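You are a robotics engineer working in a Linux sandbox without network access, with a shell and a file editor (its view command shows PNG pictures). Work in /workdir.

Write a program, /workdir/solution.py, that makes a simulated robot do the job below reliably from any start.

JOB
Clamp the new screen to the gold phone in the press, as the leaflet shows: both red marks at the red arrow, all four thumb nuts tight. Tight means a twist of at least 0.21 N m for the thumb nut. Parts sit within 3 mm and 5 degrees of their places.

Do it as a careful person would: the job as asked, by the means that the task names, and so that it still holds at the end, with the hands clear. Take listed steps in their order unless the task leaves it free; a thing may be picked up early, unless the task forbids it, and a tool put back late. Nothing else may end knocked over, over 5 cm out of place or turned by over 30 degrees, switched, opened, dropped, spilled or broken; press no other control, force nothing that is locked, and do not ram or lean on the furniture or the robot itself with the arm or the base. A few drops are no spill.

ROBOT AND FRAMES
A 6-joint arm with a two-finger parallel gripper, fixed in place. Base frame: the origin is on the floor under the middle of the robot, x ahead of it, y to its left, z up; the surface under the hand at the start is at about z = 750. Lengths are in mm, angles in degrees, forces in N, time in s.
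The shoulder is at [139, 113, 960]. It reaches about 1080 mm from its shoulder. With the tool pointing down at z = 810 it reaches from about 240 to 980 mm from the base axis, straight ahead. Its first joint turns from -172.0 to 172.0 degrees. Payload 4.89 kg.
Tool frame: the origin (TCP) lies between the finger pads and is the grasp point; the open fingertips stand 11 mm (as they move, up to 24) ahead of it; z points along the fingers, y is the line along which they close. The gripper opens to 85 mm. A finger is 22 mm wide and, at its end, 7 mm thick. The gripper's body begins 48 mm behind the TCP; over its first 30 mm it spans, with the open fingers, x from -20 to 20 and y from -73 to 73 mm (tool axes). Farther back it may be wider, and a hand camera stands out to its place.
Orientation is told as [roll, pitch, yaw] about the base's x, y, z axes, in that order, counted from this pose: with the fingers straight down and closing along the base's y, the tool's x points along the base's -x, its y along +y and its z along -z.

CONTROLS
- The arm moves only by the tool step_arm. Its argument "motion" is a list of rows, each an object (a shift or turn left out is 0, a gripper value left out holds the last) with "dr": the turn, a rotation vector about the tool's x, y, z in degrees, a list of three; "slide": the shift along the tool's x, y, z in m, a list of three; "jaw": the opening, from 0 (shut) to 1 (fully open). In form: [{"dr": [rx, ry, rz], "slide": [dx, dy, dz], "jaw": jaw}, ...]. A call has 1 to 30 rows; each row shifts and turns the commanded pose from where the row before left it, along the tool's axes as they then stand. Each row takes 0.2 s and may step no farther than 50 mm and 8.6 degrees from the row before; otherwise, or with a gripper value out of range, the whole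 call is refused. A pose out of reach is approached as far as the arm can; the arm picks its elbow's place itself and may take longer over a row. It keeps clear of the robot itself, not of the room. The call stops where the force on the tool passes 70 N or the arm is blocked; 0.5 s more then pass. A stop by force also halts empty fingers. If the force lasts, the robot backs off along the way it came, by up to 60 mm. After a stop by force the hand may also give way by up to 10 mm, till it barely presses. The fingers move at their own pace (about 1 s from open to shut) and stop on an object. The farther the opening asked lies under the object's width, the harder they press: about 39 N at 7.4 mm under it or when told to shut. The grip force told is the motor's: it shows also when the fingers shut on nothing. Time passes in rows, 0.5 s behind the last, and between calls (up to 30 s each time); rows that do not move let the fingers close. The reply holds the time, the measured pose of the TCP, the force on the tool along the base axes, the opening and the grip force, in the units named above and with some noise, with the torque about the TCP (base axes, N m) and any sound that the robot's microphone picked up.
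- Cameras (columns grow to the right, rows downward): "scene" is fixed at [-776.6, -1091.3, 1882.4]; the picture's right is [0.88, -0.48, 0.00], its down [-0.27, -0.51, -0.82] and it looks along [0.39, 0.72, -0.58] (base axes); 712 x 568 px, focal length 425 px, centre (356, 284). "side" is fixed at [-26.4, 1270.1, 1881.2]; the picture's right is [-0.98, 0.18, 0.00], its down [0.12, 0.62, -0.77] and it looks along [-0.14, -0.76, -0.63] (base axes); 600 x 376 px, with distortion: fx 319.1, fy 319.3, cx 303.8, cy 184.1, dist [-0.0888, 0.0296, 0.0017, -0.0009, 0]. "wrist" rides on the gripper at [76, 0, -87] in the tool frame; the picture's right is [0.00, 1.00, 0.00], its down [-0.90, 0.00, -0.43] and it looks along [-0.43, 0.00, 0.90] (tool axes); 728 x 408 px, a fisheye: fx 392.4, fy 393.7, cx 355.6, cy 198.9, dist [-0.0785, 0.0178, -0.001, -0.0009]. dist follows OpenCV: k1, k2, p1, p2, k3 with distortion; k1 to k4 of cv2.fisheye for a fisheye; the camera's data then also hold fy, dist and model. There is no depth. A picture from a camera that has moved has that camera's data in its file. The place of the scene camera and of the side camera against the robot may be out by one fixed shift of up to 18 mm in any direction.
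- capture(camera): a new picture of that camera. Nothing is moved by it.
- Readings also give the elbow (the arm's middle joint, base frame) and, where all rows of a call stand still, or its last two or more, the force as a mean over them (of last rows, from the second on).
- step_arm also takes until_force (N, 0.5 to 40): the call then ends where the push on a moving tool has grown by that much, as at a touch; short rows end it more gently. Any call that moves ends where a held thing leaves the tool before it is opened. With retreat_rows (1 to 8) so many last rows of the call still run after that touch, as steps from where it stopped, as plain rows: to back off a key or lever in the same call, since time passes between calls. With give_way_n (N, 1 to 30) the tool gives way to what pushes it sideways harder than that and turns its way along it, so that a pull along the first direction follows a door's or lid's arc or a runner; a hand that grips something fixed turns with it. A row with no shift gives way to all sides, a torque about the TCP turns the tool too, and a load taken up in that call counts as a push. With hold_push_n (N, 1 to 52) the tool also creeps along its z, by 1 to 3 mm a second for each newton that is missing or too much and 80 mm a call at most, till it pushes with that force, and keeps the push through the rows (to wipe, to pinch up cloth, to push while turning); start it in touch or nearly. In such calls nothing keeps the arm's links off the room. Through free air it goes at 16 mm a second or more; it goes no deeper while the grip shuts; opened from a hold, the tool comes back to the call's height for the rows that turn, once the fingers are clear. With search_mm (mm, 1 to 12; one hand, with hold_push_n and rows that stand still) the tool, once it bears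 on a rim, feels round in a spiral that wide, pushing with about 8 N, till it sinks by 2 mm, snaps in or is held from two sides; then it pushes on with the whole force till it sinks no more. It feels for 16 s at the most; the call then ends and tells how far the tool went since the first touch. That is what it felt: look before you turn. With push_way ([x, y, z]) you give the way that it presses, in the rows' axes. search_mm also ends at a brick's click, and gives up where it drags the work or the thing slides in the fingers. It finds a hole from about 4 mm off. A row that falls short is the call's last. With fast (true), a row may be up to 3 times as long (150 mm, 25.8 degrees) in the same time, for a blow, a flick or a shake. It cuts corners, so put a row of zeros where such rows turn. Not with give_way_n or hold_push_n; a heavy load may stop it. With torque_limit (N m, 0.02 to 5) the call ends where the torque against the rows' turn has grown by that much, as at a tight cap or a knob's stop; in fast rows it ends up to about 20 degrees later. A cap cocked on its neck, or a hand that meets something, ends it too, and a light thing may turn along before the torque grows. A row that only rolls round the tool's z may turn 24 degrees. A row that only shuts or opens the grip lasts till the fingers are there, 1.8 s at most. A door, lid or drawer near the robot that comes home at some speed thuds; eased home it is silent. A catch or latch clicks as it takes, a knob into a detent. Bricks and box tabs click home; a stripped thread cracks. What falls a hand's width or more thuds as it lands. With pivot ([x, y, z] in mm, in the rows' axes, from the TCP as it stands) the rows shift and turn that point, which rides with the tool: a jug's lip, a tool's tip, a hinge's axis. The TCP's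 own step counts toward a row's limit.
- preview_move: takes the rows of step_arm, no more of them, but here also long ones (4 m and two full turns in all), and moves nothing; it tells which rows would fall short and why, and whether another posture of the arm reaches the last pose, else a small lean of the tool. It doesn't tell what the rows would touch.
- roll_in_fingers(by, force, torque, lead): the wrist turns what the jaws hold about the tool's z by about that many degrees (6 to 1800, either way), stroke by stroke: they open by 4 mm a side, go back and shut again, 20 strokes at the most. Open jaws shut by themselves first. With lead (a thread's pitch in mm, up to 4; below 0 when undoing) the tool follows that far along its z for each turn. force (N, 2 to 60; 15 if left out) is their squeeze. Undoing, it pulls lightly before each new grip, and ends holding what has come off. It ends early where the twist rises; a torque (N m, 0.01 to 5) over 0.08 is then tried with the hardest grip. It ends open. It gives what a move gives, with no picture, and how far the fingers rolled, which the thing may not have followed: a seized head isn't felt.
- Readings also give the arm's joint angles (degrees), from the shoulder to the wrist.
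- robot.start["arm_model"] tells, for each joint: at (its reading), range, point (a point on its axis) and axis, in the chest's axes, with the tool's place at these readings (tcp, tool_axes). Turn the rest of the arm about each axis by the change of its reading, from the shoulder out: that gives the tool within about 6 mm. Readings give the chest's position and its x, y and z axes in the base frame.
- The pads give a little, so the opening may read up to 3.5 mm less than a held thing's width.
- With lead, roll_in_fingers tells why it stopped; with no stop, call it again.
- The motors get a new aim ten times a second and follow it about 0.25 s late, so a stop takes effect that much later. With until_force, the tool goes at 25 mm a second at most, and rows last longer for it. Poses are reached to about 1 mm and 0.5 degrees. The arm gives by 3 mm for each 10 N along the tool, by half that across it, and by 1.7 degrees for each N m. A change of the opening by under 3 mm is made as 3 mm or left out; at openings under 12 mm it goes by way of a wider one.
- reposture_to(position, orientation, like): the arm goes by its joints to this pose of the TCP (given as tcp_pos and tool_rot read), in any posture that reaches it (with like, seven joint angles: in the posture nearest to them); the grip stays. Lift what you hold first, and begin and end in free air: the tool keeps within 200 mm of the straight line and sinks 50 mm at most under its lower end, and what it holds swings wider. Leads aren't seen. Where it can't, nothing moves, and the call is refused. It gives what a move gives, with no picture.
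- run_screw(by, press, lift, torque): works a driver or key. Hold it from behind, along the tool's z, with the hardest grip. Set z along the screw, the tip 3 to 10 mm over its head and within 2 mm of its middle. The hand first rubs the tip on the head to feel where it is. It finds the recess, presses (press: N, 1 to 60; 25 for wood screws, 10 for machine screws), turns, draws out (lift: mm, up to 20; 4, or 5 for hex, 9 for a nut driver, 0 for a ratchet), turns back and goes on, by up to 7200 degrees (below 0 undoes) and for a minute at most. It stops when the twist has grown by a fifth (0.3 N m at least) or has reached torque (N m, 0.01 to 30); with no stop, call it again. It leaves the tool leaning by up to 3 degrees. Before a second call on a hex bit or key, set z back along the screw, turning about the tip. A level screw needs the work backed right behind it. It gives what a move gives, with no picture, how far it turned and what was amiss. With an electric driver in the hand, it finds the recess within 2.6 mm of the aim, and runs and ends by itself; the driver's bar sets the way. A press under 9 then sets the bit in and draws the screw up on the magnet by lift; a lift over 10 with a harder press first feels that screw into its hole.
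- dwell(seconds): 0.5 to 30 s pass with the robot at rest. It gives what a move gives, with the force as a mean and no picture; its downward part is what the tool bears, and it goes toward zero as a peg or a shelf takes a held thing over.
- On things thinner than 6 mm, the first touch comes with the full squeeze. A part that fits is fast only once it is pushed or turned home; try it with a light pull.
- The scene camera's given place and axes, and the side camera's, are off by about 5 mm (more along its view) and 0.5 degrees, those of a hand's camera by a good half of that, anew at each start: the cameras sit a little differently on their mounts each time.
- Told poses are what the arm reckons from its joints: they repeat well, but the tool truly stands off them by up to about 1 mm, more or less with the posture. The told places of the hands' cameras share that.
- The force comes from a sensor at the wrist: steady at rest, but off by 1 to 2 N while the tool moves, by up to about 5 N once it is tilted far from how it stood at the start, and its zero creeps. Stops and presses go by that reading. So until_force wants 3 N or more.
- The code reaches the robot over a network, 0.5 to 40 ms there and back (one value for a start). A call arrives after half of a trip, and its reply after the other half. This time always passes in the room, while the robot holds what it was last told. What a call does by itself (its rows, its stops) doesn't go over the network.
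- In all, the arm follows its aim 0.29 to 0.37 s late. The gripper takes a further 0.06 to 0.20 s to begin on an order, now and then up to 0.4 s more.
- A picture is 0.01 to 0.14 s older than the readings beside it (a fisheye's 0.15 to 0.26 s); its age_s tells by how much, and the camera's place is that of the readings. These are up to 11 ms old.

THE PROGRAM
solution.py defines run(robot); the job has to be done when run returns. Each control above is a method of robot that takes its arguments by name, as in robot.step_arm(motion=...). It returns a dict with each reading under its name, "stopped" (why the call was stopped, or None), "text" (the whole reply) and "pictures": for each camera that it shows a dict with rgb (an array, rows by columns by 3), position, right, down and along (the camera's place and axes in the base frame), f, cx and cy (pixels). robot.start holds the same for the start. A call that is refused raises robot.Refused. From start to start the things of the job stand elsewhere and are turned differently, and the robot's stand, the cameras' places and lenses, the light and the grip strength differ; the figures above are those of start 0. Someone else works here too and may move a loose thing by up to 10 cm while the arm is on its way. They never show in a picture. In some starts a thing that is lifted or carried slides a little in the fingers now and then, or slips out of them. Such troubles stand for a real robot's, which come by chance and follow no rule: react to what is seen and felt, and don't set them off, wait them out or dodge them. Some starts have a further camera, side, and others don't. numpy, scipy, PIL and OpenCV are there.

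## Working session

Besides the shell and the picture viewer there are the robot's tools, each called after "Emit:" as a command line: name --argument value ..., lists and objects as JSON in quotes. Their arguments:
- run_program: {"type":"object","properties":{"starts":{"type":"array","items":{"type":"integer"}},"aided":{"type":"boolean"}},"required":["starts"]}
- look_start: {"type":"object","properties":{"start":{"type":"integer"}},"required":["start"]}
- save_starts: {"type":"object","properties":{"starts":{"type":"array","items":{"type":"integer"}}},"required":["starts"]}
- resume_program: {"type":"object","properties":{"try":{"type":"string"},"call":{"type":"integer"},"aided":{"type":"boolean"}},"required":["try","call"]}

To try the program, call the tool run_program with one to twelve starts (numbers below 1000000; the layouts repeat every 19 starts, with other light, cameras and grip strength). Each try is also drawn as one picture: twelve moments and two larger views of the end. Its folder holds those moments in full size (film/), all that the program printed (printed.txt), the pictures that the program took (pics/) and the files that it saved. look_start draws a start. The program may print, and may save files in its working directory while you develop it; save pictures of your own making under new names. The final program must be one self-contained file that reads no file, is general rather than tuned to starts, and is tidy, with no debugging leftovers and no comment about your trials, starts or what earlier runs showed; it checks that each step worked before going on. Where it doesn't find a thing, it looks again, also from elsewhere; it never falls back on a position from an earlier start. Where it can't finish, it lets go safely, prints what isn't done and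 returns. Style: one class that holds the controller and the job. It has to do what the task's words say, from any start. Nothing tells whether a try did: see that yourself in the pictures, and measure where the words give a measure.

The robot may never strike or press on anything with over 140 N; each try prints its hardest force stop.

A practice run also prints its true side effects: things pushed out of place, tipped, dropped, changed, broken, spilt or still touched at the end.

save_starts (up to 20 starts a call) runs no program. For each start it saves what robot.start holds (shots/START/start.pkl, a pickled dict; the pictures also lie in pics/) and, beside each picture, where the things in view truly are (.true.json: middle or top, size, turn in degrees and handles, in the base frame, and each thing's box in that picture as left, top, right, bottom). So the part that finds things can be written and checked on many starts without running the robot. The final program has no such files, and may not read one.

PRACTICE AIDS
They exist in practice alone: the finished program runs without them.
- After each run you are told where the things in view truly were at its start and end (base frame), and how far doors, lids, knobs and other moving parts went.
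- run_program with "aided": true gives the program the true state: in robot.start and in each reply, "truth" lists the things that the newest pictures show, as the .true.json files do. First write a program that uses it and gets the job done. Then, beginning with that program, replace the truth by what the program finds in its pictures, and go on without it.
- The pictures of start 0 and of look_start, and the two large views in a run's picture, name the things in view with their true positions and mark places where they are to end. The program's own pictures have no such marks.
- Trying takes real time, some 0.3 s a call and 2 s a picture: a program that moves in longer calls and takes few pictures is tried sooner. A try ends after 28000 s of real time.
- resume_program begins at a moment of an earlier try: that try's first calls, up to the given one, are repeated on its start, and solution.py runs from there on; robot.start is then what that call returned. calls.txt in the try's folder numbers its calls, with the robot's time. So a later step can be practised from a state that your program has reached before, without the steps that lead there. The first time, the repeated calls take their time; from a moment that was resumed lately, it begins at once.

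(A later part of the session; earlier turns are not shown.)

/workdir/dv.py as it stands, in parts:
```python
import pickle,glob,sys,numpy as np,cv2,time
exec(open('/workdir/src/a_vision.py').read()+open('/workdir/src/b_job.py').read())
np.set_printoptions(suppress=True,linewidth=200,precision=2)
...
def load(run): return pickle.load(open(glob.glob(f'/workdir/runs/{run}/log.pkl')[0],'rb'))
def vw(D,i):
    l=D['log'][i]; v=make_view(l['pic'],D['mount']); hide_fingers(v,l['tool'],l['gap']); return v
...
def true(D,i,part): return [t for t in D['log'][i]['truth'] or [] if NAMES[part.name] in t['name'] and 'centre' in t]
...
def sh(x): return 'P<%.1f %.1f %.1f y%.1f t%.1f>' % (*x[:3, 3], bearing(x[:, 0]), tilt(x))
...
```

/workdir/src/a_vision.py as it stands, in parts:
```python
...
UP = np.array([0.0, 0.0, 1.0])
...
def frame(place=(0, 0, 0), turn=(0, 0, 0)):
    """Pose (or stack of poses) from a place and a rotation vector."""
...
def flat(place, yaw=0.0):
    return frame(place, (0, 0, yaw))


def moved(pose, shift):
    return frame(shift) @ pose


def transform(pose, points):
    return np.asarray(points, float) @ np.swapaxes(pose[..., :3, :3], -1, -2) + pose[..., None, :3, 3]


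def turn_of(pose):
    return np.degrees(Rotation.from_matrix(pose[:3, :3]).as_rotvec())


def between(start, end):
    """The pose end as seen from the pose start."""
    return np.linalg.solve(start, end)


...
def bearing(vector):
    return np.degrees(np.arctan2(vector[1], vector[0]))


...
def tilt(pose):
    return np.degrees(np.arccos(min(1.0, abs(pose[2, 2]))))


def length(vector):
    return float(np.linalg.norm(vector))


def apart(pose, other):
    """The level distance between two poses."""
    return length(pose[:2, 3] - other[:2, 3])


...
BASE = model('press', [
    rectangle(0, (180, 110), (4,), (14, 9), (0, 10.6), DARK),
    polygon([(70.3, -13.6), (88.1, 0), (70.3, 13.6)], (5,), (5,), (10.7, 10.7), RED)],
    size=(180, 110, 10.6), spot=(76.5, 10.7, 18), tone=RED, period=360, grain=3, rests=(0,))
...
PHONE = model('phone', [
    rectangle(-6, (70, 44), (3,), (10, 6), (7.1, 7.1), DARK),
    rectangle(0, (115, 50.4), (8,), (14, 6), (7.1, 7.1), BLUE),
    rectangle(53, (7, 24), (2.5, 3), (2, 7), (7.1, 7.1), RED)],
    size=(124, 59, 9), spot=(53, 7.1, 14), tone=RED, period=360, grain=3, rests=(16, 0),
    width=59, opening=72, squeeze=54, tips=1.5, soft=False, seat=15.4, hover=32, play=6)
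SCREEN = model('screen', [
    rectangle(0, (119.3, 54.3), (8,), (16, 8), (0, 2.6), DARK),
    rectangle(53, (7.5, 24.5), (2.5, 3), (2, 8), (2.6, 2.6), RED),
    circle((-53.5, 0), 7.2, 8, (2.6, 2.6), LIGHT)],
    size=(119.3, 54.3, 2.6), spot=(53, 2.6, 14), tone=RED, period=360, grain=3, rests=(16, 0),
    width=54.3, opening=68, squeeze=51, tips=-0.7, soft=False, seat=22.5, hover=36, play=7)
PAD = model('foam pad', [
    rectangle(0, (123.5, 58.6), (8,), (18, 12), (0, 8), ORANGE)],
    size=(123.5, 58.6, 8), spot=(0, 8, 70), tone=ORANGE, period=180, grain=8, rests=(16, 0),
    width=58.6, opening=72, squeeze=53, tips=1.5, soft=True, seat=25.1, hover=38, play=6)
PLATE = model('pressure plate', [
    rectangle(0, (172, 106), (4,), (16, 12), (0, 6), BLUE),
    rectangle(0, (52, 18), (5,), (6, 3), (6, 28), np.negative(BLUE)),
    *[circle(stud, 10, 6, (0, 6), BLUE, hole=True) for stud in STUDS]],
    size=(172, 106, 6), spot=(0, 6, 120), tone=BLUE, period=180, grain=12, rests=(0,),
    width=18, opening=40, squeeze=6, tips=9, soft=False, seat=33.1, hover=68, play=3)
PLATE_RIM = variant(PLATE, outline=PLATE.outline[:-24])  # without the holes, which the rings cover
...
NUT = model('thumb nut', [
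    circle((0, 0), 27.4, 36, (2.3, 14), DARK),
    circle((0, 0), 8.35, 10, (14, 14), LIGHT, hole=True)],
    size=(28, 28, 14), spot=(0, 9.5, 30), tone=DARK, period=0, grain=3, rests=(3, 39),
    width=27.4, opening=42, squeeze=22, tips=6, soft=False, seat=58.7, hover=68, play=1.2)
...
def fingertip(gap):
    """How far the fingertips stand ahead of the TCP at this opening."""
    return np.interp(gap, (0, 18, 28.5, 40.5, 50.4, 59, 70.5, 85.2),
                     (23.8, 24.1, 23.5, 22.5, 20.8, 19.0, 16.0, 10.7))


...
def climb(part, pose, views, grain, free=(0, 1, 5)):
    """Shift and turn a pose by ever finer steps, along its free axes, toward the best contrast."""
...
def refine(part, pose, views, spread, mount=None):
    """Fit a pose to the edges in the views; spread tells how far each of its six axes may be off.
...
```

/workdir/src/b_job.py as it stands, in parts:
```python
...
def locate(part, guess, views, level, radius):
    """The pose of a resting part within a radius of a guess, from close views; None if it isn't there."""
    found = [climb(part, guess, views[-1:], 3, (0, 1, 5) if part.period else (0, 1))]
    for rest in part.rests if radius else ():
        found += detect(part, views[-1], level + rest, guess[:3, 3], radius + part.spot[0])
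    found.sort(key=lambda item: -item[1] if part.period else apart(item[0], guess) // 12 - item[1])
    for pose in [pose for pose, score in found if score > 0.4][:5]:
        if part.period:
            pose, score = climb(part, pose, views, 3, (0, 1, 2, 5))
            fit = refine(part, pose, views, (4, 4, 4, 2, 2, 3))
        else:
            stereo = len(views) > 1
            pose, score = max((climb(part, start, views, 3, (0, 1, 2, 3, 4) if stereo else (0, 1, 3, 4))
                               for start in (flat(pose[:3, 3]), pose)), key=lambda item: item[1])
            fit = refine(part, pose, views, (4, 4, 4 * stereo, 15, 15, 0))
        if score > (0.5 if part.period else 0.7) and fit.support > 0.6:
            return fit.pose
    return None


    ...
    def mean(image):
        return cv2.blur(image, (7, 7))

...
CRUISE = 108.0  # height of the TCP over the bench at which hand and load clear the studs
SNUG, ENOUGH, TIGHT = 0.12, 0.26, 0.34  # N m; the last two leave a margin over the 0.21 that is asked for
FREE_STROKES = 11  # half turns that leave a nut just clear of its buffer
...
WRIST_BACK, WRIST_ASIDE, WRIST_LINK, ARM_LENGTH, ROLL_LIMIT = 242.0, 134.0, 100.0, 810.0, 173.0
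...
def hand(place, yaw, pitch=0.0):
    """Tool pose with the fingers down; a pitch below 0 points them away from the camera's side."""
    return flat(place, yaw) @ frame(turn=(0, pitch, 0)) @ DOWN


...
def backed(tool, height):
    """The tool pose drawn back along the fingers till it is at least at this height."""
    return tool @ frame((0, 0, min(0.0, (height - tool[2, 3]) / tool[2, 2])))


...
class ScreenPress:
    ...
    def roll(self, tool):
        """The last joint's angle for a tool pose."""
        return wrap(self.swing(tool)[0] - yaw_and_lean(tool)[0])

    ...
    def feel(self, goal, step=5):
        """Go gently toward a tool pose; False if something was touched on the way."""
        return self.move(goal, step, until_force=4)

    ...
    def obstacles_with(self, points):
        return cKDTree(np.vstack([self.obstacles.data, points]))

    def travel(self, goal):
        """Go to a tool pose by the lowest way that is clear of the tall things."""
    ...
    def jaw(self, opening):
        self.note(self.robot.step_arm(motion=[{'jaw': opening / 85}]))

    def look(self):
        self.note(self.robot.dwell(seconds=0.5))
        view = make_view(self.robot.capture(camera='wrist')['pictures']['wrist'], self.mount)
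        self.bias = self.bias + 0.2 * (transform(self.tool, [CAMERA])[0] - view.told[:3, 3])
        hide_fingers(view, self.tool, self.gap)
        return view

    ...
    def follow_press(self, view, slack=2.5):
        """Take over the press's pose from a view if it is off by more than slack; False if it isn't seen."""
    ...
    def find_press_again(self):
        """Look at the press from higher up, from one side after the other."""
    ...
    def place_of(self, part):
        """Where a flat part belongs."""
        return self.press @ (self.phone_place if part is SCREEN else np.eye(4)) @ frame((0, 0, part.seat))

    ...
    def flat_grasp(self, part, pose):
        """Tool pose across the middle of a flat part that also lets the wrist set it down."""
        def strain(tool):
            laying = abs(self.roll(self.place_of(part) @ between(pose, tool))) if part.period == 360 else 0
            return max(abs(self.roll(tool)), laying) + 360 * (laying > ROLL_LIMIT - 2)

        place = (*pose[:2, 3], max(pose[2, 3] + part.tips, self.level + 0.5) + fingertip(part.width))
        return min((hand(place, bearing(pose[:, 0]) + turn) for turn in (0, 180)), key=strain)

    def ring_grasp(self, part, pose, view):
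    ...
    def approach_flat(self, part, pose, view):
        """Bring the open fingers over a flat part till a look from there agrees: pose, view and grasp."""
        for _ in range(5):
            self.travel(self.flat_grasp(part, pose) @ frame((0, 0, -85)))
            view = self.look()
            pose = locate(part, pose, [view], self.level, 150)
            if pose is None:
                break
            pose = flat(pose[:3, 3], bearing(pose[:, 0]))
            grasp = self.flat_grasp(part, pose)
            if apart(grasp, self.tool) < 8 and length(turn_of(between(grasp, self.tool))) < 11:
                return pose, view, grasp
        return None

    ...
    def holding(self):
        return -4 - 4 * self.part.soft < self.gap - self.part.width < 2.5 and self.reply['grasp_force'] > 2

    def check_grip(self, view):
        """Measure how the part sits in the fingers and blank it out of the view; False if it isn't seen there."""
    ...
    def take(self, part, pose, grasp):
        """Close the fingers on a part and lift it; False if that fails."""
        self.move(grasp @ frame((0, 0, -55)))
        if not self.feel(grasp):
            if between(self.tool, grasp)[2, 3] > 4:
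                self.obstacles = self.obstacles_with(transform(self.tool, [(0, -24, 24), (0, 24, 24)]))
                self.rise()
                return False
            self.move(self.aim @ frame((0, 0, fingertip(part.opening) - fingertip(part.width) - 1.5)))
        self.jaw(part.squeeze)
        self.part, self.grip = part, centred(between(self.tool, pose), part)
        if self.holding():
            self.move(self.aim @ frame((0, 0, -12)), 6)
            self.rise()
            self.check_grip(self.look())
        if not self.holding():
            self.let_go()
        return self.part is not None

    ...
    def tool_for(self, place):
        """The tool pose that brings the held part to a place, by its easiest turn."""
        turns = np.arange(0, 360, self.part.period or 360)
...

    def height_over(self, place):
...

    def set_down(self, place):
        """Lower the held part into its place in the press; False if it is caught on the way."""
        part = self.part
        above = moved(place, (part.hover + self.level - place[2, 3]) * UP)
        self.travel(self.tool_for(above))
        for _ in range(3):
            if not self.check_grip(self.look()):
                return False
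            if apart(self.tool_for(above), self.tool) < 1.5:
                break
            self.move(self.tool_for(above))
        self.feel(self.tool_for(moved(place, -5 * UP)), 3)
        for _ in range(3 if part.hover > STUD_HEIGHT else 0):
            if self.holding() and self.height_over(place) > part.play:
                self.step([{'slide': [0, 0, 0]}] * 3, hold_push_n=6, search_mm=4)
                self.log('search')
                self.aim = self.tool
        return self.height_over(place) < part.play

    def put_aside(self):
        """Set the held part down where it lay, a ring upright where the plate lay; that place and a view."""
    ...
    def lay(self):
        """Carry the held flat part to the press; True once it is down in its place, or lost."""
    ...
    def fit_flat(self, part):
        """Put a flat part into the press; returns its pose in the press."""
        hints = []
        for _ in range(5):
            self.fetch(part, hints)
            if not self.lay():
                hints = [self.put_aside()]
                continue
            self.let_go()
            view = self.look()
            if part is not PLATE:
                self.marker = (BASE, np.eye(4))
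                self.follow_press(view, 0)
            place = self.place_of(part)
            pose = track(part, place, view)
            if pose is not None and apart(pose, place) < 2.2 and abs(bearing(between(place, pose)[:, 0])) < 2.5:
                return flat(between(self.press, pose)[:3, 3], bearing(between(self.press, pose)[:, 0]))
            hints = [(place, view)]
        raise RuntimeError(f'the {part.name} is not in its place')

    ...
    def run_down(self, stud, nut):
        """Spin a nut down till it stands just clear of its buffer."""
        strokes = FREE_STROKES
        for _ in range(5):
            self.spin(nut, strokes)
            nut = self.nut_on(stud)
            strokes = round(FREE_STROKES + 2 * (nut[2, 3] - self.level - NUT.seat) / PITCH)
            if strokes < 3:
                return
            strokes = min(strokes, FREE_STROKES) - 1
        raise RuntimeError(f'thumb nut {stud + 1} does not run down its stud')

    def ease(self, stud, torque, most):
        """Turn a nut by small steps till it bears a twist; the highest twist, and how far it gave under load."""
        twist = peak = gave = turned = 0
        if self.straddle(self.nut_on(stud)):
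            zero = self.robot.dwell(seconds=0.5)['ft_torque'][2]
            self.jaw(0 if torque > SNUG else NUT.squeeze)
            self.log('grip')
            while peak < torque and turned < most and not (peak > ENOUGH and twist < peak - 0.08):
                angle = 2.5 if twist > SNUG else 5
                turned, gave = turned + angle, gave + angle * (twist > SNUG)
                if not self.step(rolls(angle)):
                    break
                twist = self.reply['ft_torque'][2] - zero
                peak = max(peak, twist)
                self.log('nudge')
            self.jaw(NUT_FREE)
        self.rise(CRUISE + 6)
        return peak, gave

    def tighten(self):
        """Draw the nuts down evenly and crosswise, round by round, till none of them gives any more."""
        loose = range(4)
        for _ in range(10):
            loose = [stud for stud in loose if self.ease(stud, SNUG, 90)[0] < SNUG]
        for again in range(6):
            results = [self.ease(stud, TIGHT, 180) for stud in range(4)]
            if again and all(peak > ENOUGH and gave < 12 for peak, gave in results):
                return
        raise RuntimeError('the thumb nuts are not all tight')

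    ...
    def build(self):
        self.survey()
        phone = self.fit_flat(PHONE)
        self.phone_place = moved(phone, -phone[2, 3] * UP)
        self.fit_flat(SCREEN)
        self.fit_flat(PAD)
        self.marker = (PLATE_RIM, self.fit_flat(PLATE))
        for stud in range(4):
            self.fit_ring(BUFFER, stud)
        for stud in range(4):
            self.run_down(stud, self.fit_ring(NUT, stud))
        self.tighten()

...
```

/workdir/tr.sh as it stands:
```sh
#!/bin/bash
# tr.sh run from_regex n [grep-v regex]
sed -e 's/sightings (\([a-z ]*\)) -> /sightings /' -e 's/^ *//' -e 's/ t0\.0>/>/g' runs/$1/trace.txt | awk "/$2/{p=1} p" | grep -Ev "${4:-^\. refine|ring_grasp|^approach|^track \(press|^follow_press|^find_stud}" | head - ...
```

```bash
cd /workdir && W=210 ./tr.sh 028_start18 'fit_flat .pressure' 48 '^ *track|^ *follow|approach|refine press '; grep -E 'run_down|ring_on|spin|stroke' runs/028_start18/trace.txt | sed -e 's/^ *//' | awk '/stroke/{n++; if($0!~/stopped/) next} {print}' | cut -c1-200 | sed -n 5,40p
```

```text
> fit_flat (pressure plate) t=195
> fetch (pressure plate ()) t=195
sightings ((P<560.3 -401.9 750.8 y-0.1> view1)) 
. refine pressure plate sup 0.83 seen 0.72 sc 0.64 P<560.1 -401.9 751.0 y-0.2 t0.4>
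locate  -> P<560.1 -401.9 751.0 y-0.2 t0.4> TRUE[[560.0, -402.0] z[750.0, 778.0] y0 t0] #35
feel (T<560.1 -401.9 784.1 y-0.2>) -> True T<560.6 -402.5 783.6 y-0.1 t0.4> F[0.1, 0.0, 0.9]
. refine pressure plate sup 0.83 seen 0.42 sc 0.41 P<560.3 -401.5 821.5 y-0.2 t0.3>
check_grip  -> True gap 17.9 f41 grip [ 0.53  0.53 37.41] [-0.08  0.43 -0.1 ] at P<560.3 -401.5 821.5 y-0.2 t0.3> TRUE[[560.0, -402.0] z[820.0, 849.0] y0 t0] #36
take  -> True 
> lay () t=210
. refine pressure plate sup 0.78 seen 0.42 sc 0.40 P<608.5 -92.5 830.3 y-8.4 t0.1>
check_grip  -> True gap 17.9 f42 grip [ 0.53  0.53 37.41] [-0.08  0.43 -0.1 ] at P<608.3 -92.3 830.9 y-8.3 t0.1> TRUE[[608.0, -93.0] z[830.0, 859.0] y-8 t0] #37
> set_down (P<587.7 -240.7 783.9 y-8.4>) t=213
. refine pressure plate sup 0.82 seen 0.41 sc 0.41 P<587.7 -241.1 818.0 y-8.3 t0.2>
check_grip  -> True gap 17.9 f42 grip [ 0.53  0.53 37.41] [-0.08  0.43 -0.1 ] at P<587.4 -240.6 818.8 y-8.3 t0.1> TRUE[[587.0, -241.0] z[818.0, 846.0] y-8 t0] #38
feel (T<587.8 -241.4 816.3 y-8.3 t0.4> 3) -> False T<588.4 -241.5 826.2 y-8.2 t0.3> F[0.4, 0.9, -1.2]TRUE[[588.0, -241.0] z[783.0, 812.0] y-8 t0]
search T<587.8 -240.3 825.5 y-6.6 t0.4> F [-0.1, 0.4, 0.0] T 0.02 gap 17.9 41.6 stopped in row 3: it sank and bears again, or is held from two sides; the commanded pose is now the measured one TRUE[[587.0, -240
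search T<589.3 -239.1 825.6 y-7.6 t0.2> F [-1.8, -1.7, 0.2] T -0.01 gap 17.9 41.9 stopped in row 3: it sank and bears again, or is held from two sides; the commanded pose is now the measured one TRUE[[588.0, -2
search T<589.8 -238.5 825.4 y-6.6 t0.3> F [4.2, 2.3, 1.8] T -1.17 gap 18.4 41.8  TRUE[[588.0, -238.0] z[783.0, 811.0] y-8 t0] time_s: 255.4 tcp_pos: [589.8, -238.1, 825.4] tool_rot: [-0.3, 0.0, -6.6] wrist_forc
set_down (P<587.7 -240.7 783.9 y-8.4>) -> False T<589.8 -238.5 825.4 y-6.6 t0.3> F[4.2, 2.3, 1.8]TRUE[[588.0, -238.0] z[783.0, 811.0] y-8 t0]
. refine pressure plate sup 0.80 seen 0.42 sc 0.40 P<607.4 -92.5 825.6 y-8.3 t1.6>
check_grip  -> True gap 17.9 f42 grip [ 0.59  0.47 42.98] [ 0.27 -1.04 -0.38] at P<607.4 -92.5 825.6 y-8.3 t1.6> TRUE[[607.0, -93.0] z[822.0, 857.0] y-8 t2] #39
> set_down (P<587.0 -240.0 783.9 y-6.2>) t=260
. refine pressure plate sup 0.80 seen 0.42 sc 0.42 P<586.9 -240.0 818.8 y-5.9 t0.1>
check_grip  -> True gap 17.9 f42 grip [ 0.59  0.47 42.98] [ 0.27 -1.04 -0.38] at P<586.9 -240.4 818.9 y-6.0 t0.2> TRUE[[587.0, -240.0] z[819.0, 847.0] y-6 t0] #40
feel (T<588.3 -240.4 821.9 y-5.8 t1.1> 3) -> False T<588.6 -240.8 854.3 y-5.6 t1.2> F[0.4, 0.1, -2.1]TRUE[[587.0, -240.0] z[811.0, 840.0] y-6 t0]
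search T<588.9 -239.8 825.9 y-6.1 t0.3> F [0.8, 0.6, 1.1] T 0.03 gap 17.9 41.8 stopped in row 3: it sank and bears again, or is held from two sides; the commanded pose is now the measured one TRUE[[588.0, -239.
set_down (P<587.0 -240.0 783.9 y-6.2>) -> True T<588.9 -239.8 825.9 y-6.1 t0.3> F[0.8, 0.6, 1.1]TRUE[[588.0, -239.0] z[783.0, 811.0] y-6 t0]
. refine pressure plate sup 0.78 seen 0.61 sc 0.55 P<588.2 -238.9 784.0 y-6.3 t0.1>
> fit_ring (buffer 0) t=276
> fetch (buffer ()) t=276
sightings ((P<544.8 -490.3 753.8 y0.0> view12) (P<327.4 -367.0 753.8 y0.0> view2) (P<371.2 -264.1 753.8 y0.0> view1) (P<421.8 -557.9 753.8 y0.0> view10)) 
WATCH t=281.4 new sc ([773.0, 775.0], 0) rows 1 ['jaw']
WATCH t=281.4 orange ([775.0, 783.0], 0) rows 1 ['jaw']
WATCH t=281.4 blue p ([783.0, 811.0], 0) rows 1 ['jaw']
ring_grasp  -> T<544.8 -490.3 783.9 y-20.0> 
. refine buffer sup 0.83 seen 1.00 sc 0.98 P<544.1 -492.6 753.8 y0.0 t2.7>
locate  -> P<544.1 -492.6 753.8 y0.0 t2.7> TRUE[[543.0, -491.0] z[756.0, 768.0] y80 t0] #42
. refine buffer sup 0.87 seen 1.00 sc 0.99 P<543.6 -491.1 756.6 y0.1 t1.0>
locate  -> P<543.6 -491.1 756.6 y0.1 t1.0> TRUE[[543.0, -491.0] z[756.0, 768.0] y80 t0] #43
feel (T<543.6 -491.1 786.7 y-20.0>) -> True T<543.5 -491.2 786.9 y-20.1> F[0.5, 0.9, 1.2]
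. refine buffer sup 0.43 seen 0.67 sc 0.38 P<544.2 -491.0 828.2 y-20.1 t1.0>
check_grip  -> True gap 14.7 f10 grip [-0.8   0.38 30.39] [ 0.    0.96 -0.  ] at P<544.2 -491.0 828.2 y-20.1 t1.0> TRUE[[543.0, -491.0] z[828.0, 840.0] y80 t0] #44
take  -> True 
> thread (0) t=297
. refine buffer sup 0.72 seen 0.69 sc 0.57 P<612.2 -229.1 835.0 y-156.1 t1.6>
check_grip  -> True gap 14.7 f9 grip [-0.8   0.38 30.39] [ 0.    0.96 -0.  ] at P<611.4 -229.6 834.4 y-156.1 t1.2> TRUE[[612.0, -229.0] z[834.0, 846.0] y-55 t0] #45
. refine pressure plate sup 0.79 seen 0.58 sc 0.54 P<588.2 -239.4 783.6 y-6.4>
ring_on (thumb nut 0) -> P<662.8 -205.5 810.2 y0.0 t0.0> 
> run_down (0 P<662.8 -205.5 810.2 y0.0 t0.0>) t=499
spin (P<662.8 -205.5 810.2 y0.0 t0.0> 11) -> True 
ring_on (thumb nut 0) -> P<662.8 -205.4 803.7 y0.0 t0.0> 
run_down (0 P<662.8 -205.5 810.2 y0.0 t0.0>) -> None 
ring_on (thumb nut 1) -> P<511.3 -271.0 810.7 y0.0 t0.0> 
> run_down (1 P<511.3 -271.0 810.7 y0.0 t0.0>) t=646
spin (P<511.3 -271.0 810.7 y0.0 t0.0> 11) -> True 
ring_on (thumb nut 1) -> P<511.5 -270.7 803.5 y0.0 t0.0> 
run_down (1 P<511.3 -271.0 810.7 y0.0 t0.0>) -> None 
ring_on (thumb nut 2) -> P<654.4 -287.0 811.3 y0.0 t0.0> 
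> run_down (2 P<654.4 -287.0 811.3 y0.0 t0.0>) t=792
spin (P<654.4 -287.0 811.3 y0.0 t0.0> 11) -> True 
ring_on (thumb nut 2) -> P<654.3 -287.0 804.3 y0.0 t0.0> 
stroke T<654.7 -286.7 832.3 y-32.8 t0.1> F [-0.2, 0.7, 1.0] T -0.36 gap 25.9 19.2 stopped in row 5: the torque grew by the amount asked; the commanded pose is now the measured one TRUE[[654.0, -287.0]
spin (P<654.3 -287.0 804.3 y0.0 t0.0> 2) -> False 
ring_on (thumb nut 2) -> P<654.0 -287.0 802.3 y0.0 t0.0> 
run_down (2 P<654.4 -287.0 811.3 y0.0 t0.0>) -> None 
ring_on (thumb nut 3) -> P<520.3 -189.4 810.6 y0.0 t0.0> 
> run_down (3 P<520.3 -189.4 810.6 y0.0 t0.0>) t=977
stroke T<519.4 -190.2 832.6 y-118.4 t0.1> F [-1.8, 0.3, 1.3] T -0.07 gap 25.9 20.3 stopped in row 8: the torque grew by the amount asked; the commanded pose is now the measured one TRUE[[520.0, -189.0
spin (P<520.3 -189.4 810.6 y0.0 t0.0> 11) -> False 
ring_on (thumb nut 3) -> P<520.1 -189.1 804.0 y0.0 t0.0> 
run_down (3 P<520.3 -189.4 810.6 y0.0 t0.0>) -> None 
ring_on (thumb nut 0) -> P<663.0 -205.2 804.1 y0.0 t0.0> 
ring_on (thumb nut 1) -> P<511.2 -270.3 803.6 y0.0 t0.0> 
ring_on (thumb nut 2) -> P<653.8 -286.7 802.9 y0.0 t0.0> 
ring_on (thumb nut 3) -> P<520.4 -188.9 804.2 y0.0 t0.0> 
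ring_on (thumb nut 0) -> P<662.7 -205.5 802.9 y0.0 t0.0> 
ring_on (thumb nut 1) -> P<511.2 -270.3 803.1 y0.0 t0.0> 
ring_on (thumb nut 3) -> P<520.4 -189.0 803.7 y0.0 t0.0> 
ring_on (thumb nut 0) -> P<663.2 -205.2 804.0 y0.0 t0.0> 
ring_on (thumb nut 0) -> P<662.9 -205.3 802.9 y0.0 t0.0> 
ring_on (thumb nut 1) -> P<511.1 -270.4 803.6 y0.0 t0.0> 
ring_on (thumb nut 2) -> P<654.2 -286.7 804.0 y0.0 t0.0> 
ring_on (thumb nut 3) -> P<520.5 -189.0 803.4 y0.0 t0.0> 
```

```bash
cd /workdir && grep -hE '^ *(grip|stroke) ' runs/02[5-7]_start2/trace.txt | grep -oE 'gap [0-9.]+ [0-9.]+' | sort | uniq -c | sort -rn | head -12; grep -E 'check_grip' runs/028_start18/trace.txt | sed -e 's/^ *check_grip  -> //' | cut -c1-170 | head -48; cat runs/028_start1/printed.txt
```

```text
True gap 58.9 f21 grip [ 0.28  0.23 19.76] [-0.23  0.39 -0.17] at P<450.6 -84.7 838.9 y-12.2 t0.3> TRUE[[451.0, -85.0] z[837.0, 846.0] y-12 t0] #19
True gap 58.9 f20 grip [ 0.23  0.21 19.82] [-0.31  0.4  -0.09] at P<602.8 -130.9 849.6 y-8.3 t0.3> TRUE[[603.0, -131.0] z[848.0, 857.0] y-8 t0] #20
True gap 58.9 f20 grip [ 0.43  0.41 19.93] [-0.34  0.4  -0.14] at P<587.6 -240.8 783.2 y-8.2 t0.1> TRUE[[588.0, -241.0] z[781.0, 791.0] y-8 t0] #21
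True gap 54.4 f20 grip [ 2.32  0.17 17.99] [-0.16  0.01 -0.01] at P<469.7 2.9 841.1 y-12.3 t0.1> TRUE[[469.0, 3.0] z[840.0, 843.0] y-12 t0] #24
True gap 54.4 f20 grip [ 2.1   0.32 18.45] [-0.18 -0.32 -0.11] at P<603.5 -133.6 851.2 y-8.3 t0.5> TRUE[[603.0, -134.0] z[850.0, 854.0] y-8 t0] #25
True gap 54.4 f19 grip [ 2.1   0.32 18.45] [-0.18 -0.32 -0.11] at P<588.0 -241.0 786.9 y-8.3 t0.1> TRUE[[587.0, -241.0] z[786.0, 789.0] y-8 t0] #26
False gap 54.1 f2 grip [-0.77  0.73 21.97] [-0.01 -0.64 -0.05] at P<582.9 -68.2 837.1 y77.7 t0.5> TRUE[[582.0, -68.0] z[836.0, 845.0] y78 t0] #29
True gap 53.6 f2 grip [-0.08  0.84 21.82] [-0.07 -0.32 -0.03] at P<582.5 -68.2 836.6 y77.7 t0.3> TRUE[[582.0, -67.0] z[836.0, 844.0] y78 t0] #31
True gap 53.6 f3 grip [-0.07  0.68 21.13] [-0.09 -0.17 -0.11] at P<604.4 -130.2 848.4 y171.4 t0.2> TRUE[[604.0, -130.0] z[847.0, 856.0] y171 t0] #32
True gap 53.6 f2 grip [-0.09  0.59 21.49] [-0.09  0.09 -0.14] at P<588.2 -240.8 788.7 y171.7 t0.2> TRUE[[587.0, -241.0] z[788.0, 796.0] y172 t0] #33
True gap 17.9 f41 grip [ 0.53  0.53 37.41] [-0.08  0.43 -0.1 ] at P<560.3 -401.5 821.5 y-0.2 t0.3> TRUE[[560.0, -402.0] z[820.0, 849.0] y0 t0] #36
True gap 17.9 f42 grip [ 0.53  0.53 37.41] [-0.08  0.43 -0.1 ] at P<608.3 -92.3 830.9 y-8.3 t0.1> TRUE[[608.0, -93.0] z[830.0, 859.0] y-8 t0] #37
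True gap 17.9 f42 grip [ 0.53  0.53 37.41] [-0.08  0.43 -0.1 ] at P<587.4 -240.6 818.8 y-8.3 t0.1> TRUE[[587.0, -241.0] z[818.0, 846.0] y-8 t0] #38
True gap 17.9 f42 grip [ 0.59  0.47 42.98] [ 0.27 -1.04 -0.38] at P<607.4 -92.5 825.6 y-8.3 t1.6> TRUE[[607.0, -93.0] z[822.0, 857.0] y-8 t2] #39
True gap 17.9 f42 grip [ 0.59  0.47 42.98] [ 0.27 -1.04 -0.38] at P<586.9 -240.4 818.9 y-6.0 t0.2> TRUE[[587.0, -240.0] z[819.0, 847.0] y-6 t0] #40
True gap 14.7 f10 grip [-0.8   0.38 30.39] [ 0.    0.96 -0.  ] at P<544.2 -491.0 828.2 y-20.1 t1.0> TRUE[[543.0, -491.0] z[828.0, 840.0] y80 t0] #44
True gap 14.7 f9 grip [-0.8   0.38 30.39] [ 0.    0.96 -0.  ] at P<611.4 -229.6 834.4 y-156.1 t1.2> TRUE[[612.0, -229.0] z[834.0, 846.0] y-55 t0] #45
True gap 14.7 f9 grip [-0.8   0.38 30.39] [ 0.    0.96 -0.  ] at P<663.3 -206.2 818.5 y-156.1 t0.0> TRUE[[664.0, -205.0] z[817.0, 830.0] y-55 t1] #46
True gap 14.7 f7 grip [ 0.15 -0.   30.06] [0.  0.3 0. ] at P<328.3 -368.6 828.5 y-69.7 t0.1> TRUE[[328.0, -368.0] z[828.0, 840.0] y46 t0] #51
True gap 14.7 f8 grip [ 0.15 -0.   30.06] [0.  0.3 0. ] at P<561.5 -251.8 834.9 y23.1 t0.4> TRUE[[561.0, -252.0] z[834.0, 846.0] y138 t1] #52
True gap 14.7 f7 grip [ 0.15 -0.   30.06] [0.  0.3 0. ] at P<512.0 -272.1 818.7 y23.6 t0.3> TRUE[[512.0, -272.0] z[818.0, 830.0] y139 t0] #53
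True gap 15.2 f7 grip [-0.38 -0.   29.9 ] [ 0.  -0.1  0. ] at P<373.0 -263.8 828.7 y-60.3 t0.1> TRUE[[372.0, -263.0] z[828.0, 840.0] y-92 t0] #58
True gap 15.2 f7 grip [-0.38 -0.   29.9 ] [ 0.  -0.1  0. ] at P<599.2 -281.3 835.3 y172.4 t0.3> TRUE[[599.0, -281.0] z[835.0, 847.0] y141 t0] #59
True gap 15.2 f7 grip [-0.38 -0.   29.9 ] [ 0.  -0.1  0. ] at P<655.4 -287.7 819.6 y172.4 t0.4> TRUE[[656.0, -288.0] z[819.0, 831.0] y141 t0] #60
True gap 15.7 f8 grip [ 0.44  0.41 30.63] [-0.    0.97  0.  ] at P<422.4 -559.0 828.2 y-40.0 t0.9> TRUE[[422.0, -559.0] z[828.0, 840.0] y2 t0] #65
True gap 15.7 f8 grip [ 0.44  0.41 30.63] [-0.    0.97  0.  ] at P<564.7 -223.1 833.3 y-35.8 t0.9> TRUE[[564.0, -223.0] z[833.0, 845.0] y7 t0] #66
True gap 15.7 f8 grip [ 0.44  0.41 30.63] [-0.    0.97  0.  ] at P<519.9 -190.2 819.0 y-35.8 t0.0> TRUE[[519.0, -190.0] z[818.0, 830.0] y7 t1] #67
True gap 27.5 f24 grip [-1.59  0.64 29.73] [-0.    1.02  0.  ] at P<525.5 -569.9 829.3 y-60.4 t0.9> TRUE[[524.0, -568.0] z[828.0, 845.0] y-53 t3] #72
True gap 27.5 f24 grip [-1.59  0.64 29.73] [-0.    1.02  0.  ] at P<611.9 -229.2 835.5 y-155.8 t1.2> TRUE[[613.0, -228.0] z[834.0, 851.0] y-148 t3] #73
True gap 27.5 f25 grip [-1.59  0.64 29.73] [-0.    1.02  0.  ] at P<663.7 -205.2 818.5 y-155.9 t0.2> TRUE[[665.0, -204.0] z[818.0, 834.0] y-148 t2] #74
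True gap 25.9 f20 grip [ 0.48 -0.   29.86] [0. 0. 0.] at P<693.9 -480.6 829.1 y-40.1 t0.3> TRUE[[693.0, -480.0] z[829.0, 844.0] y-17 t0] #81
True gap 25.9 f20 grip [ 0.48 -0.   29.86] [0. 0. 0.] at P<560.0 -251.4 835.6 y22.9 t0.2> TRUE[[559.0, -251.0] z[835.0, 850.0] y46 t0] #82
True gap 25.9 f20 grip [ 0.48 -0.   29.86] [0. 0. 0.] at P<511.6 -271.0 818.5 y22.9 t0.2> TRUE[[511.0, -271.0] z[818.0, 833.0] y46 t0] #83
True gap 27.5 f24 grip [ 0.5   0.   29.42] [ 0.  -0.1  0. ] at P<643.4 -540.3 828.9 y-59.9 t0.2> TRUE[[643.0, -540.0] z[827.0, 844.0] y-24 t3] #90
True gap 27.5 f24 grip [ 0.5   0.   29.42] [ 0.  -0.1  0. ] at P<601.3 -280.7 836.0 y172.7 t0.1> TRUE[[602.0, -280.0] z[834.0, 850.0] y-152 t3] #91
True gap 27.5 f25 grip [ 0.5   0.   29.42] [ 0.  -0.1  0. ] at P<654.9 -287.4 818.4 y172.2 t0.1> TRUE[[655.0, -287.0] z[817.0, 833.0] y-152 t3] #92
True gap 25.9 f20 grip [ 1.01 -0.   29.92] [0.  0.4 0. ] at P<466.4 -553.5 829.2 y-70.0 t0.2> TRUE[[466.0, -553.0] z[828.0, 843.0] y-1 t0] #101
True gap 25.9 f20 grip [ 1.01 -0.   29.92] [0.  0.4 0. ] at P<562.5 -222.4 835.2 y-36.7 t0.7> TRUE[[562.0, -222.0] z[834.0, 849.0] y32 t1] #102
True gap 25.9 f20 grip [ 0.18  0.39 29.8 ] [0.   0.12 0.  ] at P<520.4 -189.8 819.4 y-36.7 t0.3> TRUE[[519.0, -189.0] z[818.0, 834.0] y32 t0] #103
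Not done: no foam pad could be found and taken up.
END t=355 real=357 cpu=57grep: runs/02[5-7]_start2/trace.txt: No such file or directory
```

```bash
cd /workdir && cp src/b_job.py src/b_job_v2.py && python - <<'E'
import re
s=open('src/b_job.py').read(); a=open('src/a_vision.py').read()
def rep(old,new,n=1):
    global s
    assert s.count(old)>=1,old
    s=s.replace(old,new)
a=a.replace("width=58.6, opening=72, squeeze=53,","width=58.6, opening=72, squeeze=50,").replace("hover=68, play=3)","hover=68, play=6)")
rep("""            pose, score = climb(part, pose, views, 3, (0, 1, 2, 5))
            fit = refine(part, pose, views, (4, 4, 4, 2, 2, 3))
""","""            pose, score = climb(part, pose, views, 3, (0, 1, 2, 5))
            leaning, better = climb(part, climb(part, pose, views, 3, range(6))[0], views, 3, range(6))
            if better > score + 0.03 and tilt(leaning) > 5:
                pose, score = leaning, better
            fit = refine(part, pose, views, (4, 4, 4, 2, 2, 3))
""")
rep("self.reply['grasp_force'] > 2","self.reply['grasp_force'] > 1")
rep('''        """Tool pose across the middle of a flat part that also lets the wrist set it down."""
        def strain(tool):
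            laying = abs(self.roll(self.place_of(part) @ between(pose, tool))) if part.period == 360 else 0
            return max(abs(self.roll(tool)), laying) + 360 * (laying > ROLL_LIMIT - 2)

        place = (*pose[:2, 3], max(pose[2, 3] + part.tips, self.level + 0.5) + fingertip(part.width))
        return min((hand(place, bearing(pose[:, 0]) + turn) for turn in (0, 180)), key=strain)
''','''        """Tool pose across a flat part, near its middle, that also lets the wrist set it down."""
        tools, costs = [], []
        for shift, turn in product((0,) if part is PLATE else (0, 27, -27), (0, 180)):
            tool = pose @ hand((shift, 0, part.tips), turn)
            tips = transform(tool, list(product((-11, 11), (-part.opening / 2, part.opening / 2), (0,))))
            tool = tool @ frame((0, 0, min(0.0, tips[:, 2].min() - self.level - 0.5) - fingertip(part.width)))
            laying = abs(self.roll(self.place_of(part) @ between(pose, tool))) if part.period == 360 else 0
            tools.append(tool)
            costs.append(max(abs(self.roll(tool)), laying) + 2000 * (laying > ROLL_LIMIT - 2) + 8 * abs(shift)
                         + 500 * (self.obstacles.query(tips.reshape(2, 2, 3).mean(0))[0].min() < 14))
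        return tools[np.argmin(costs)]
''')
rep("""            pose = flat(pose[:3, 3], bearing(pose[:, 0]))
            grasp = self.flat_grasp""","""            pose = pose if tilt(pose) > 4 else flat(pose[:3, 3], bearing(pose[:, 0]))
            grasp = self.flat_grasp""")
rep("""            if apart(grasp, self.tool) < 8 and length(turn_of(between(grasp, self.tool))) < 11:
""","""            offset = between(grasp, self.tool)
            if length(offset[:2, 3]) < 8 and length(turn_of(offset)) < 11:
""")
rep("""                self.obstacles = self.obstacles_with(transform(self.tool, [(0, -24, 24), (0, 24, 24)]))
""","""                tips = [(0, side * (part.opening / 2 + 4), fingertip(part.opening)) for side in (-1, 1)]
                self.obstacles = self.obstacles_with(transform(self.tool, tips))
""")
rep("""        self.feel(self.tool_for(moved(place, -5 * UP)), 3)
""","""        self.feel(self.tool_for(moved(place, -5 * UP)), 3)
        if part.period and self.height_over(place) > part.play:
            self.check_grip(self.look())
""")
rep('''        part = self.part
        for _ in range(4):
            over = backed(self.tool_for(self.place_of(part)), self.level + CRUISE + 10)
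            aside = 65 + 0.8 * part.size[1]
            self.travel(min((over @ frame((0, side, 0)) for side in (-aside, aside)),
                            key=lambda tool: abs(length(tool[:2, 3] - self.shoulder[:2]) - 450)))
            view = self.look()
            if not self.check_grip(view):
                break
            if not self.follow_press(view):
                self.find_press_again()
            elif self.set_down(self.place_of(part)) or not self.holding():
                return True
        return not self.holding()
''','''        part, side = self.part, 0
        for _ in range(3):
            over = backed(self.tool_for(self.place_of(part)), self.level + CRUISE + 10)
            aside = 65 + 0.8 * part.size[1]
            self.travel(sorted((over @ frame((0, y, 0)) for y in (-aside, aside)),
                               key=lambda tool: abs(length(tool[:2, 3] - self.shoulder[:2]) - 450))[side])
            view = self.look()
            if not self.check_grip(view):
                break
            if not self.follow_press(view):
                side = 1 - side
            elif self.set_down(self.place_of(part)) or not self.holding():
                return True
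        return not self.holding()
''')
rep("""            if not self.lay():
                hints = [self.put_aside()]
                continue
""","""            if not self.lay():
                hints = [self.put_aside()]
                self.find_press_again()
                continue
""")
rep("""            if part is not PLATE:
                self.marker = (BASE, np.eye(4))
                self.follow_press(view, 0)
""","""            if part is not PLATE:
                self.marker = (BASE, np.eye(4))
                self.follow_press(view, 0)
""")
rep("""        self.fit_flat(PAD)
""","""        self.marker = (PAD, self.fit_flat(PAD))
""")
rep("""            if strokes < 3:
                return
            strokes = min(strokes, FREE_STROKES) - 1
""","""            if strokes < 5:
                return
            strokes = min(strokes, FREE_STROKES) - 2
""")
rep("for _ in range(10):\n            loose","for _ in range(14):\n            loose")
rep("""    def ease(self, stud, torque, most):""","""    def ease(self, stud, torque, most, opening):""")
rep("self.jaw(0 if torque > SNUG else NUT.squeeze)","self.jaw(opening)")
rep("self.ease(stud, SNUG, 90)[0]","self.ease(stud, SNUG, 90, NUT.squeeze)[0]")
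rep("""        for again in range(6):
            results = [self.ease(stud, TIGHT, 180) for stud in range(4)]
""","""        for again, opening in enumerate((21, 21, 20, 0, 0, 0)):
            results = [self.ease(stud, TIGHT, 180, opening) for stud in range(4)]
""")
open('src/b_job.py','w').write(s); open('src/a_vision.py','w').write(a)
E
grep -hE 'gap [0-9.]+ ' runs/02[4-7]_start2/printed.txt | head -5; ls runs/027_start2 runs/026_start2; grep -hE '^ *(grip|stroke) ' runs/02[0-7]_start2/*.txt | grep -oE 'gap [0-9.]+ [0-9.]+' | sort | uniq -c | sort -rn | head -12
cat > t11.py <<'E'
from dv import *
import re
for run in ('028_start1','028_start11','028_start16','028_start18','019_start2','019_start1'):
    D=load(run)
    for i,l in enumerate(D['log']):
        if l['part'] or l['press'] is None or l['gap']<38 or i>62: continue
        for part in (PHONE,SCREEN,PAD,PLATE):
            if abs(l['gap']-part.opening)>2.5: continue
            T=true(D,i,part)
            if not T or np.hypot(*(np.array(T[0]['centre'][:2])-l['tool'][:2,3]))>20: continue
            t=T[0]; g=flat((*t['centre'][:2],D['level']+16*(part is not PLATE)),t['yaw']+90+3); t0=time.time()
            p=locate(part,g,[vw(D,i)],D['level'],150)
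            print(run,i,part.name,p is not None and sh(p),t['centre'],t['foot_top_z'],t['tilt'],'%.1f'%(time.time()-t0))
E
python t11.py
```

```text
runs/026_start2:
calls.txt
film
film.png
printed.txt
solution.py

runs/027_start2:
calls.txt
film
film.png
printed.txt
solution.py
      7 gap 26.0 19.2
      4 gap 26.0 24.6
      4 gap 26.0 24.5
      4 gap 26.0 19.1
      3 gap 26.0 18.9
      2 gap 27.2 25.0
      2 gap 26.0 24.7
      2 gap 26.0 18.8
      2 gap 26.0 18.6
      1 gap 27.9 25.4
      1 gap 27.9 25.1
      1 gap 27.9 24.9
028_start1 18 phone P<462.4 -114.9 765.4 y2.4 t0.5> [462.0, -115.0, 770.0] [766.0, 775.0] 0 0.9
028_start1 22 phone P<589.6 -248.4 765.3 y-10.6 t0.4> [589.0, -249.0, 770.0] [766.0, 775.0] 0 1.0
028_start1 23 screen P<460.8 -24.5 764.1 y2.3 t1.6> [459.0, -25.0, 767.0] [766.0, 769.0] 0 0.8
028_start1 24 screen P<461.3 -24.4 763.3 y2.3 t2.1> [459.0, -25.0, 767.0] [766.0, 769.0] 0 0.6
028_start1 28 screen P<589.2 -248.1 773.1 y-10.7 t0.9> [589.0, -249.0, 774.0] [773.0, 776.0] 0 0.6
028_start1 29 foam pad P<585.9 -64.5 764.1 y92.4 t0.8> [585.0, -65.0, 770.0] [766.0, 774.0] 0 0.1
028_start1 32 foam pad P<606.0 -147.9 754.6 y174.1 t7.8> [605.0, -149.0, 760.0] [750.0, 769.0] 9 0.2
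028_start1 33 phone False [589.0, -249.0, 770.0] [766.0, 775.0] 0 1.8
028_start1 34 foam pad P<606.4 -147.7 754.2 y174.1 t7.8> [605.0, -149.0, 760.0] [750.0, 769.0] 9 0.3
028_start1 35 foam pad P<606.4 -147.7 753.9 y174.1 t7.8> [605.0, -149.0, 760.0] [750.0, 769.0] 9 0.3
028_start1 36 foam pad P<606.3 -147.9 754.1 y-5.8 t7.7> [605.0, -149.0, 759.0] [750.0, 769.0] 8 0.3
028_start1 43 foam pad P<606.1 -148.1 754.3 y-5.7 t7.8> [605.0, -149.0, 760.0] [750.0, 769.0] 9 0.3
028_start1 44 foam pad P<606.3 -148.2 754.0 y-5.6 t7.7> [605.0, -149.0, 760.0] [750.0, 769.0] 9 0.3
028_start1 45 foam pad P<606.2 -148.2 754.2 y-5.5 t7.5> [605.0, -149.0, 760.0] [750.0, 769.0] 9 0.2
028_start1 58 foam pad P<606.3 -148.3 753.8 y174.7 t7.8> [605.0, -150.0, 760.0] [750.0, 769.0] 9 0.3
028_start1 59 foam pad P<606.1 -148.4 754.1 y174.7 t7.6> [605.0, -150.0, 760.0] [750.0, 769.0] 8 0.3
028_start1 60 foam pad P<606.3 -148.9 753.9 y-5.3 t7.9> [605.0, -150.0, 759.0] [750.0, 769.0] 8 0.3
028_start11 18 phone P<481.0 -211.9 766.1 y-8.4 t0.5> [482.0, -211.0, 770.0] [766.0, 775.0] 0 0.8
028_start11 22 phone P<571.6 -346.1 766.0 y-0.2 t0.7> [573.0, -345.0, 770.0] [766.0, 775.0] 0 0.9
028_start11 23 screen P<497.8 -123.2 762.6 y-8.3 t2.5> [495.0, -121.0, 767.0] [766.0, 769.0] 0 0.7
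028_start11 35 screen P<498.9 -123.6 762.5 y-8.4 t2.1> [497.0, -122.0, 767.0] [766.0, 769.0] 0 0.7
028_start11 36 screen P<496.4 -123.3 765.2 y-8.5 t0.3> [497.0, -122.0, 767.0] [766.0, 769.0] 0 0.7
028_start11 40 screen P<571.9 -346.2 772.7 y-0.3 t0.4> [573.0, -345.0, 774.0] [773.0, 776.0] 0 0.8
028_start11 41 foam pad P<611.8 -185.4 765.0 y81.7 t1.4> [612.0, -184.0, 770.0] [766.0, 774.0] 0 0.2
028_start11 45 phone False [573.0, -345.0, 770.0] [766.0, 775.0] 0 0.6
028_start11 45 screen False [573.0, -345.0, 774.0] [773.0, 776.0] 0 0.8
028_start11 45 foam pad P<571.3 -345.8 774.7 y179.7 t0.6> [572.0, -344.0, 780.0] [776.0, 784.0] 0 0.3
028_start11 46 pressure plate P<529.7 -476.5 749.8 y1.9 t0.4> [531.0, -475.0, 764.0] [750.0, 778.0] 0 0.3
028_start16 22 phone P<577.2 -153.4 764.6 y3.2 t0.5> [577.0, -154.0, 770.0] [766.0, 775.0] 0 0.8
028_start16 26 phone P<399.2 -179.4 765.5 y100.7 t0.2> [398.0, -180.0, 770.0] [766.0, 775.0] 0 0.5
028_start16 27 screen P<572.2 -63.2 766.5 y3.3 t0.4> [572.0, -64.0, 767.0] [766.0, 769.0] 0 0.7
028_start16 31 screen False [398.0, -180.0, 774.0] [773.0, 776.0] 0 1.5
028_start16 32 foam pad P<699.8 -101.4 766.0 y93.3 t0.5> [699.0, -101.0, 770.0] [766.0, 774.0] 0 0.3
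028_start16 37 phone False [398.0, -180.0, 770.0] [766.0, 775.0] 0 0.3
028_start16 37 screen False [398.0, -180.0, 774.0] [773.0, 776.0] 0 0.6
028_start16 37 foam pad P<399.7 -179.5 774.6 y100.7 t0.6> [398.0, -179.0, 780.0] [776.0, 784.0] 0 0.2
028_start16 38 pressure plate P<585.0 -314.6 749.6 y122.0 t0.1> [584.0, -315.0, 764.0] [750.0, 778.0] 0 0.2
028_start18 18 phone P<450.7 -85.7 767.3 y-12.1 t0.5> [451.0, -86.0, 770.0] [766.0, 775.0] 0 0.6
028_start18 22 phone P<587.3 -241.0 767.8 y-8.2 t0.5> [588.0, -241.0, 770.0] [766.0, 775.0] 0 0.6
028_start18 23 screen P<471.6 2.0 765.5 y-12.1 t1.9> [470.0, 2.0, 767.0] [766.0, 769.0] 0 0.6
028_start18 27 screen P<587.4 -240.7 774.3 y-8.3 t0.6> [587.0, -241.0, 774.0] [773.0, 776.0] 0 0.5
028_start18 28 foam pad P<582.8 -67.5 767.3 y77.8 t0.3> [582.0, -68.0, 770.0] [766.0, 774.0] 0 0.2
028_start18 30 foam pad P<582.0 -67.5 767.3 y77.6 t0.5> [582.0, -67.0, 770.0] [766.0, 774.0] 0 0.1
028_start18 34 phone False [588.0, -241.0, 770.0] [766.0, 775.0] 0 0.4
028_start18 34 screen False [587.0, -241.0, 774.0] [773.0, 776.0] 0 0.8
028_start18 34 foam pad P<587.8 -240.9 776.4 y171.7 t0.5> [588.0, -241.0, 780.0] [776.0, 784.0] 0 0.2
028_start18 35 pressure plate P<560.1 -401.9 751.0 y-0.2 t0.4> [560.0, -402.0, 764.0] [750.0, 778.0] 0 0.3
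019_start2 18 phone P<509.1 113.3 766.1 y-5.4 t0.4> [510.0, 114.0, 770.0] [766.0, 775.0] 0 0.5
019_start2 22 phone P<585.2 -74.2 765.5 y88.3 t0.1> [585.0, -73.0, 770.0] [766.0, 775.0] 0 0.5
019_start2 23 screen P<518.1 203.2 765.0 y-5.5 t0.6> [518.0, 204.0, 767.0] [766.0, 769.0] 0 0.6
019_start2 27 screen P<585.2 -73.3 772.5 y88.3 t1.6> [585.0, -73.0, 774.0] [773.0, 776.0] 0 0.5
019_start2 28 foam pad P<638.4 146.2 765.2 y84.6 t0.6> [638.0, 147.0, 770.0] [766.0, 774.0] 0 0.2
019_start2 33 phone False [585.0, -73.0, 770.0] [766.0, 775.0] 0 0.4
019_start2 33 screen False [586.0, -73.0, 774.0] [773.0, 776.0] 0 0.4
019_start2 33 foam pad P<584.8 -74.1 776.2 y-91.6 t0.7> [585.0, -74.0, 780.0] [776.0, 785.0] 1 0.2
019_start2 34 pressure plate P<342.0 -161.4 749.4 y-131.6 t0.1> [342.0, -161.0, 764.0] [750.0, 778.0] 0 0.3
019_start1 18 phone P<462.3 -114.6 766.1 y2.4 t0.5> [462.0, -115.0, 770.0] [766.0, 775.0] 0 0.5
019_start1 22 phone P<589.5 -248.8 765.7 y-10.5 t0.3> [589.0, -249.0, 770.0] [766.0, 775.0] 0 0.6
019_start1 23 screen P<462.4 -24.5 763.2 y2.3 t2.8> [459.0, -25.0, 767.0] [766.0, 769.0] 0 0.5
019_start1 27 screen P<589.9 -249.0 771.6 y-10.5 t0.3> [589.0, -249.0, 774.0] [773.0, 776.0] 0 0.6
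019_start1 28 foam pad P<585.7 -64.8 765.1 y92.4 t0.6> [585.0, -65.0, 770.0] [766.0, 774.0] 0 0.2
019_start1 32 phone False [589.0, -249.0, 770.0] [766.0, 775.0] 0 0.4
019_start1 32 screen False [589.0, -250.0, 774.0] [773.0, 776.0] 0 1.0
019_start1 32 foam pad P<589.8 -248.3 774.4 y169.8 t0.4> [589.0, -249.0, 780.0] [776.0, 784.0] 0 0.2
019_start1 33 pressure plate P<558.8 -389.5 748.8 y1.6 t0.3> [558.0, -390.0, 764.0] [750.0, 778.0] 0 0.2
```

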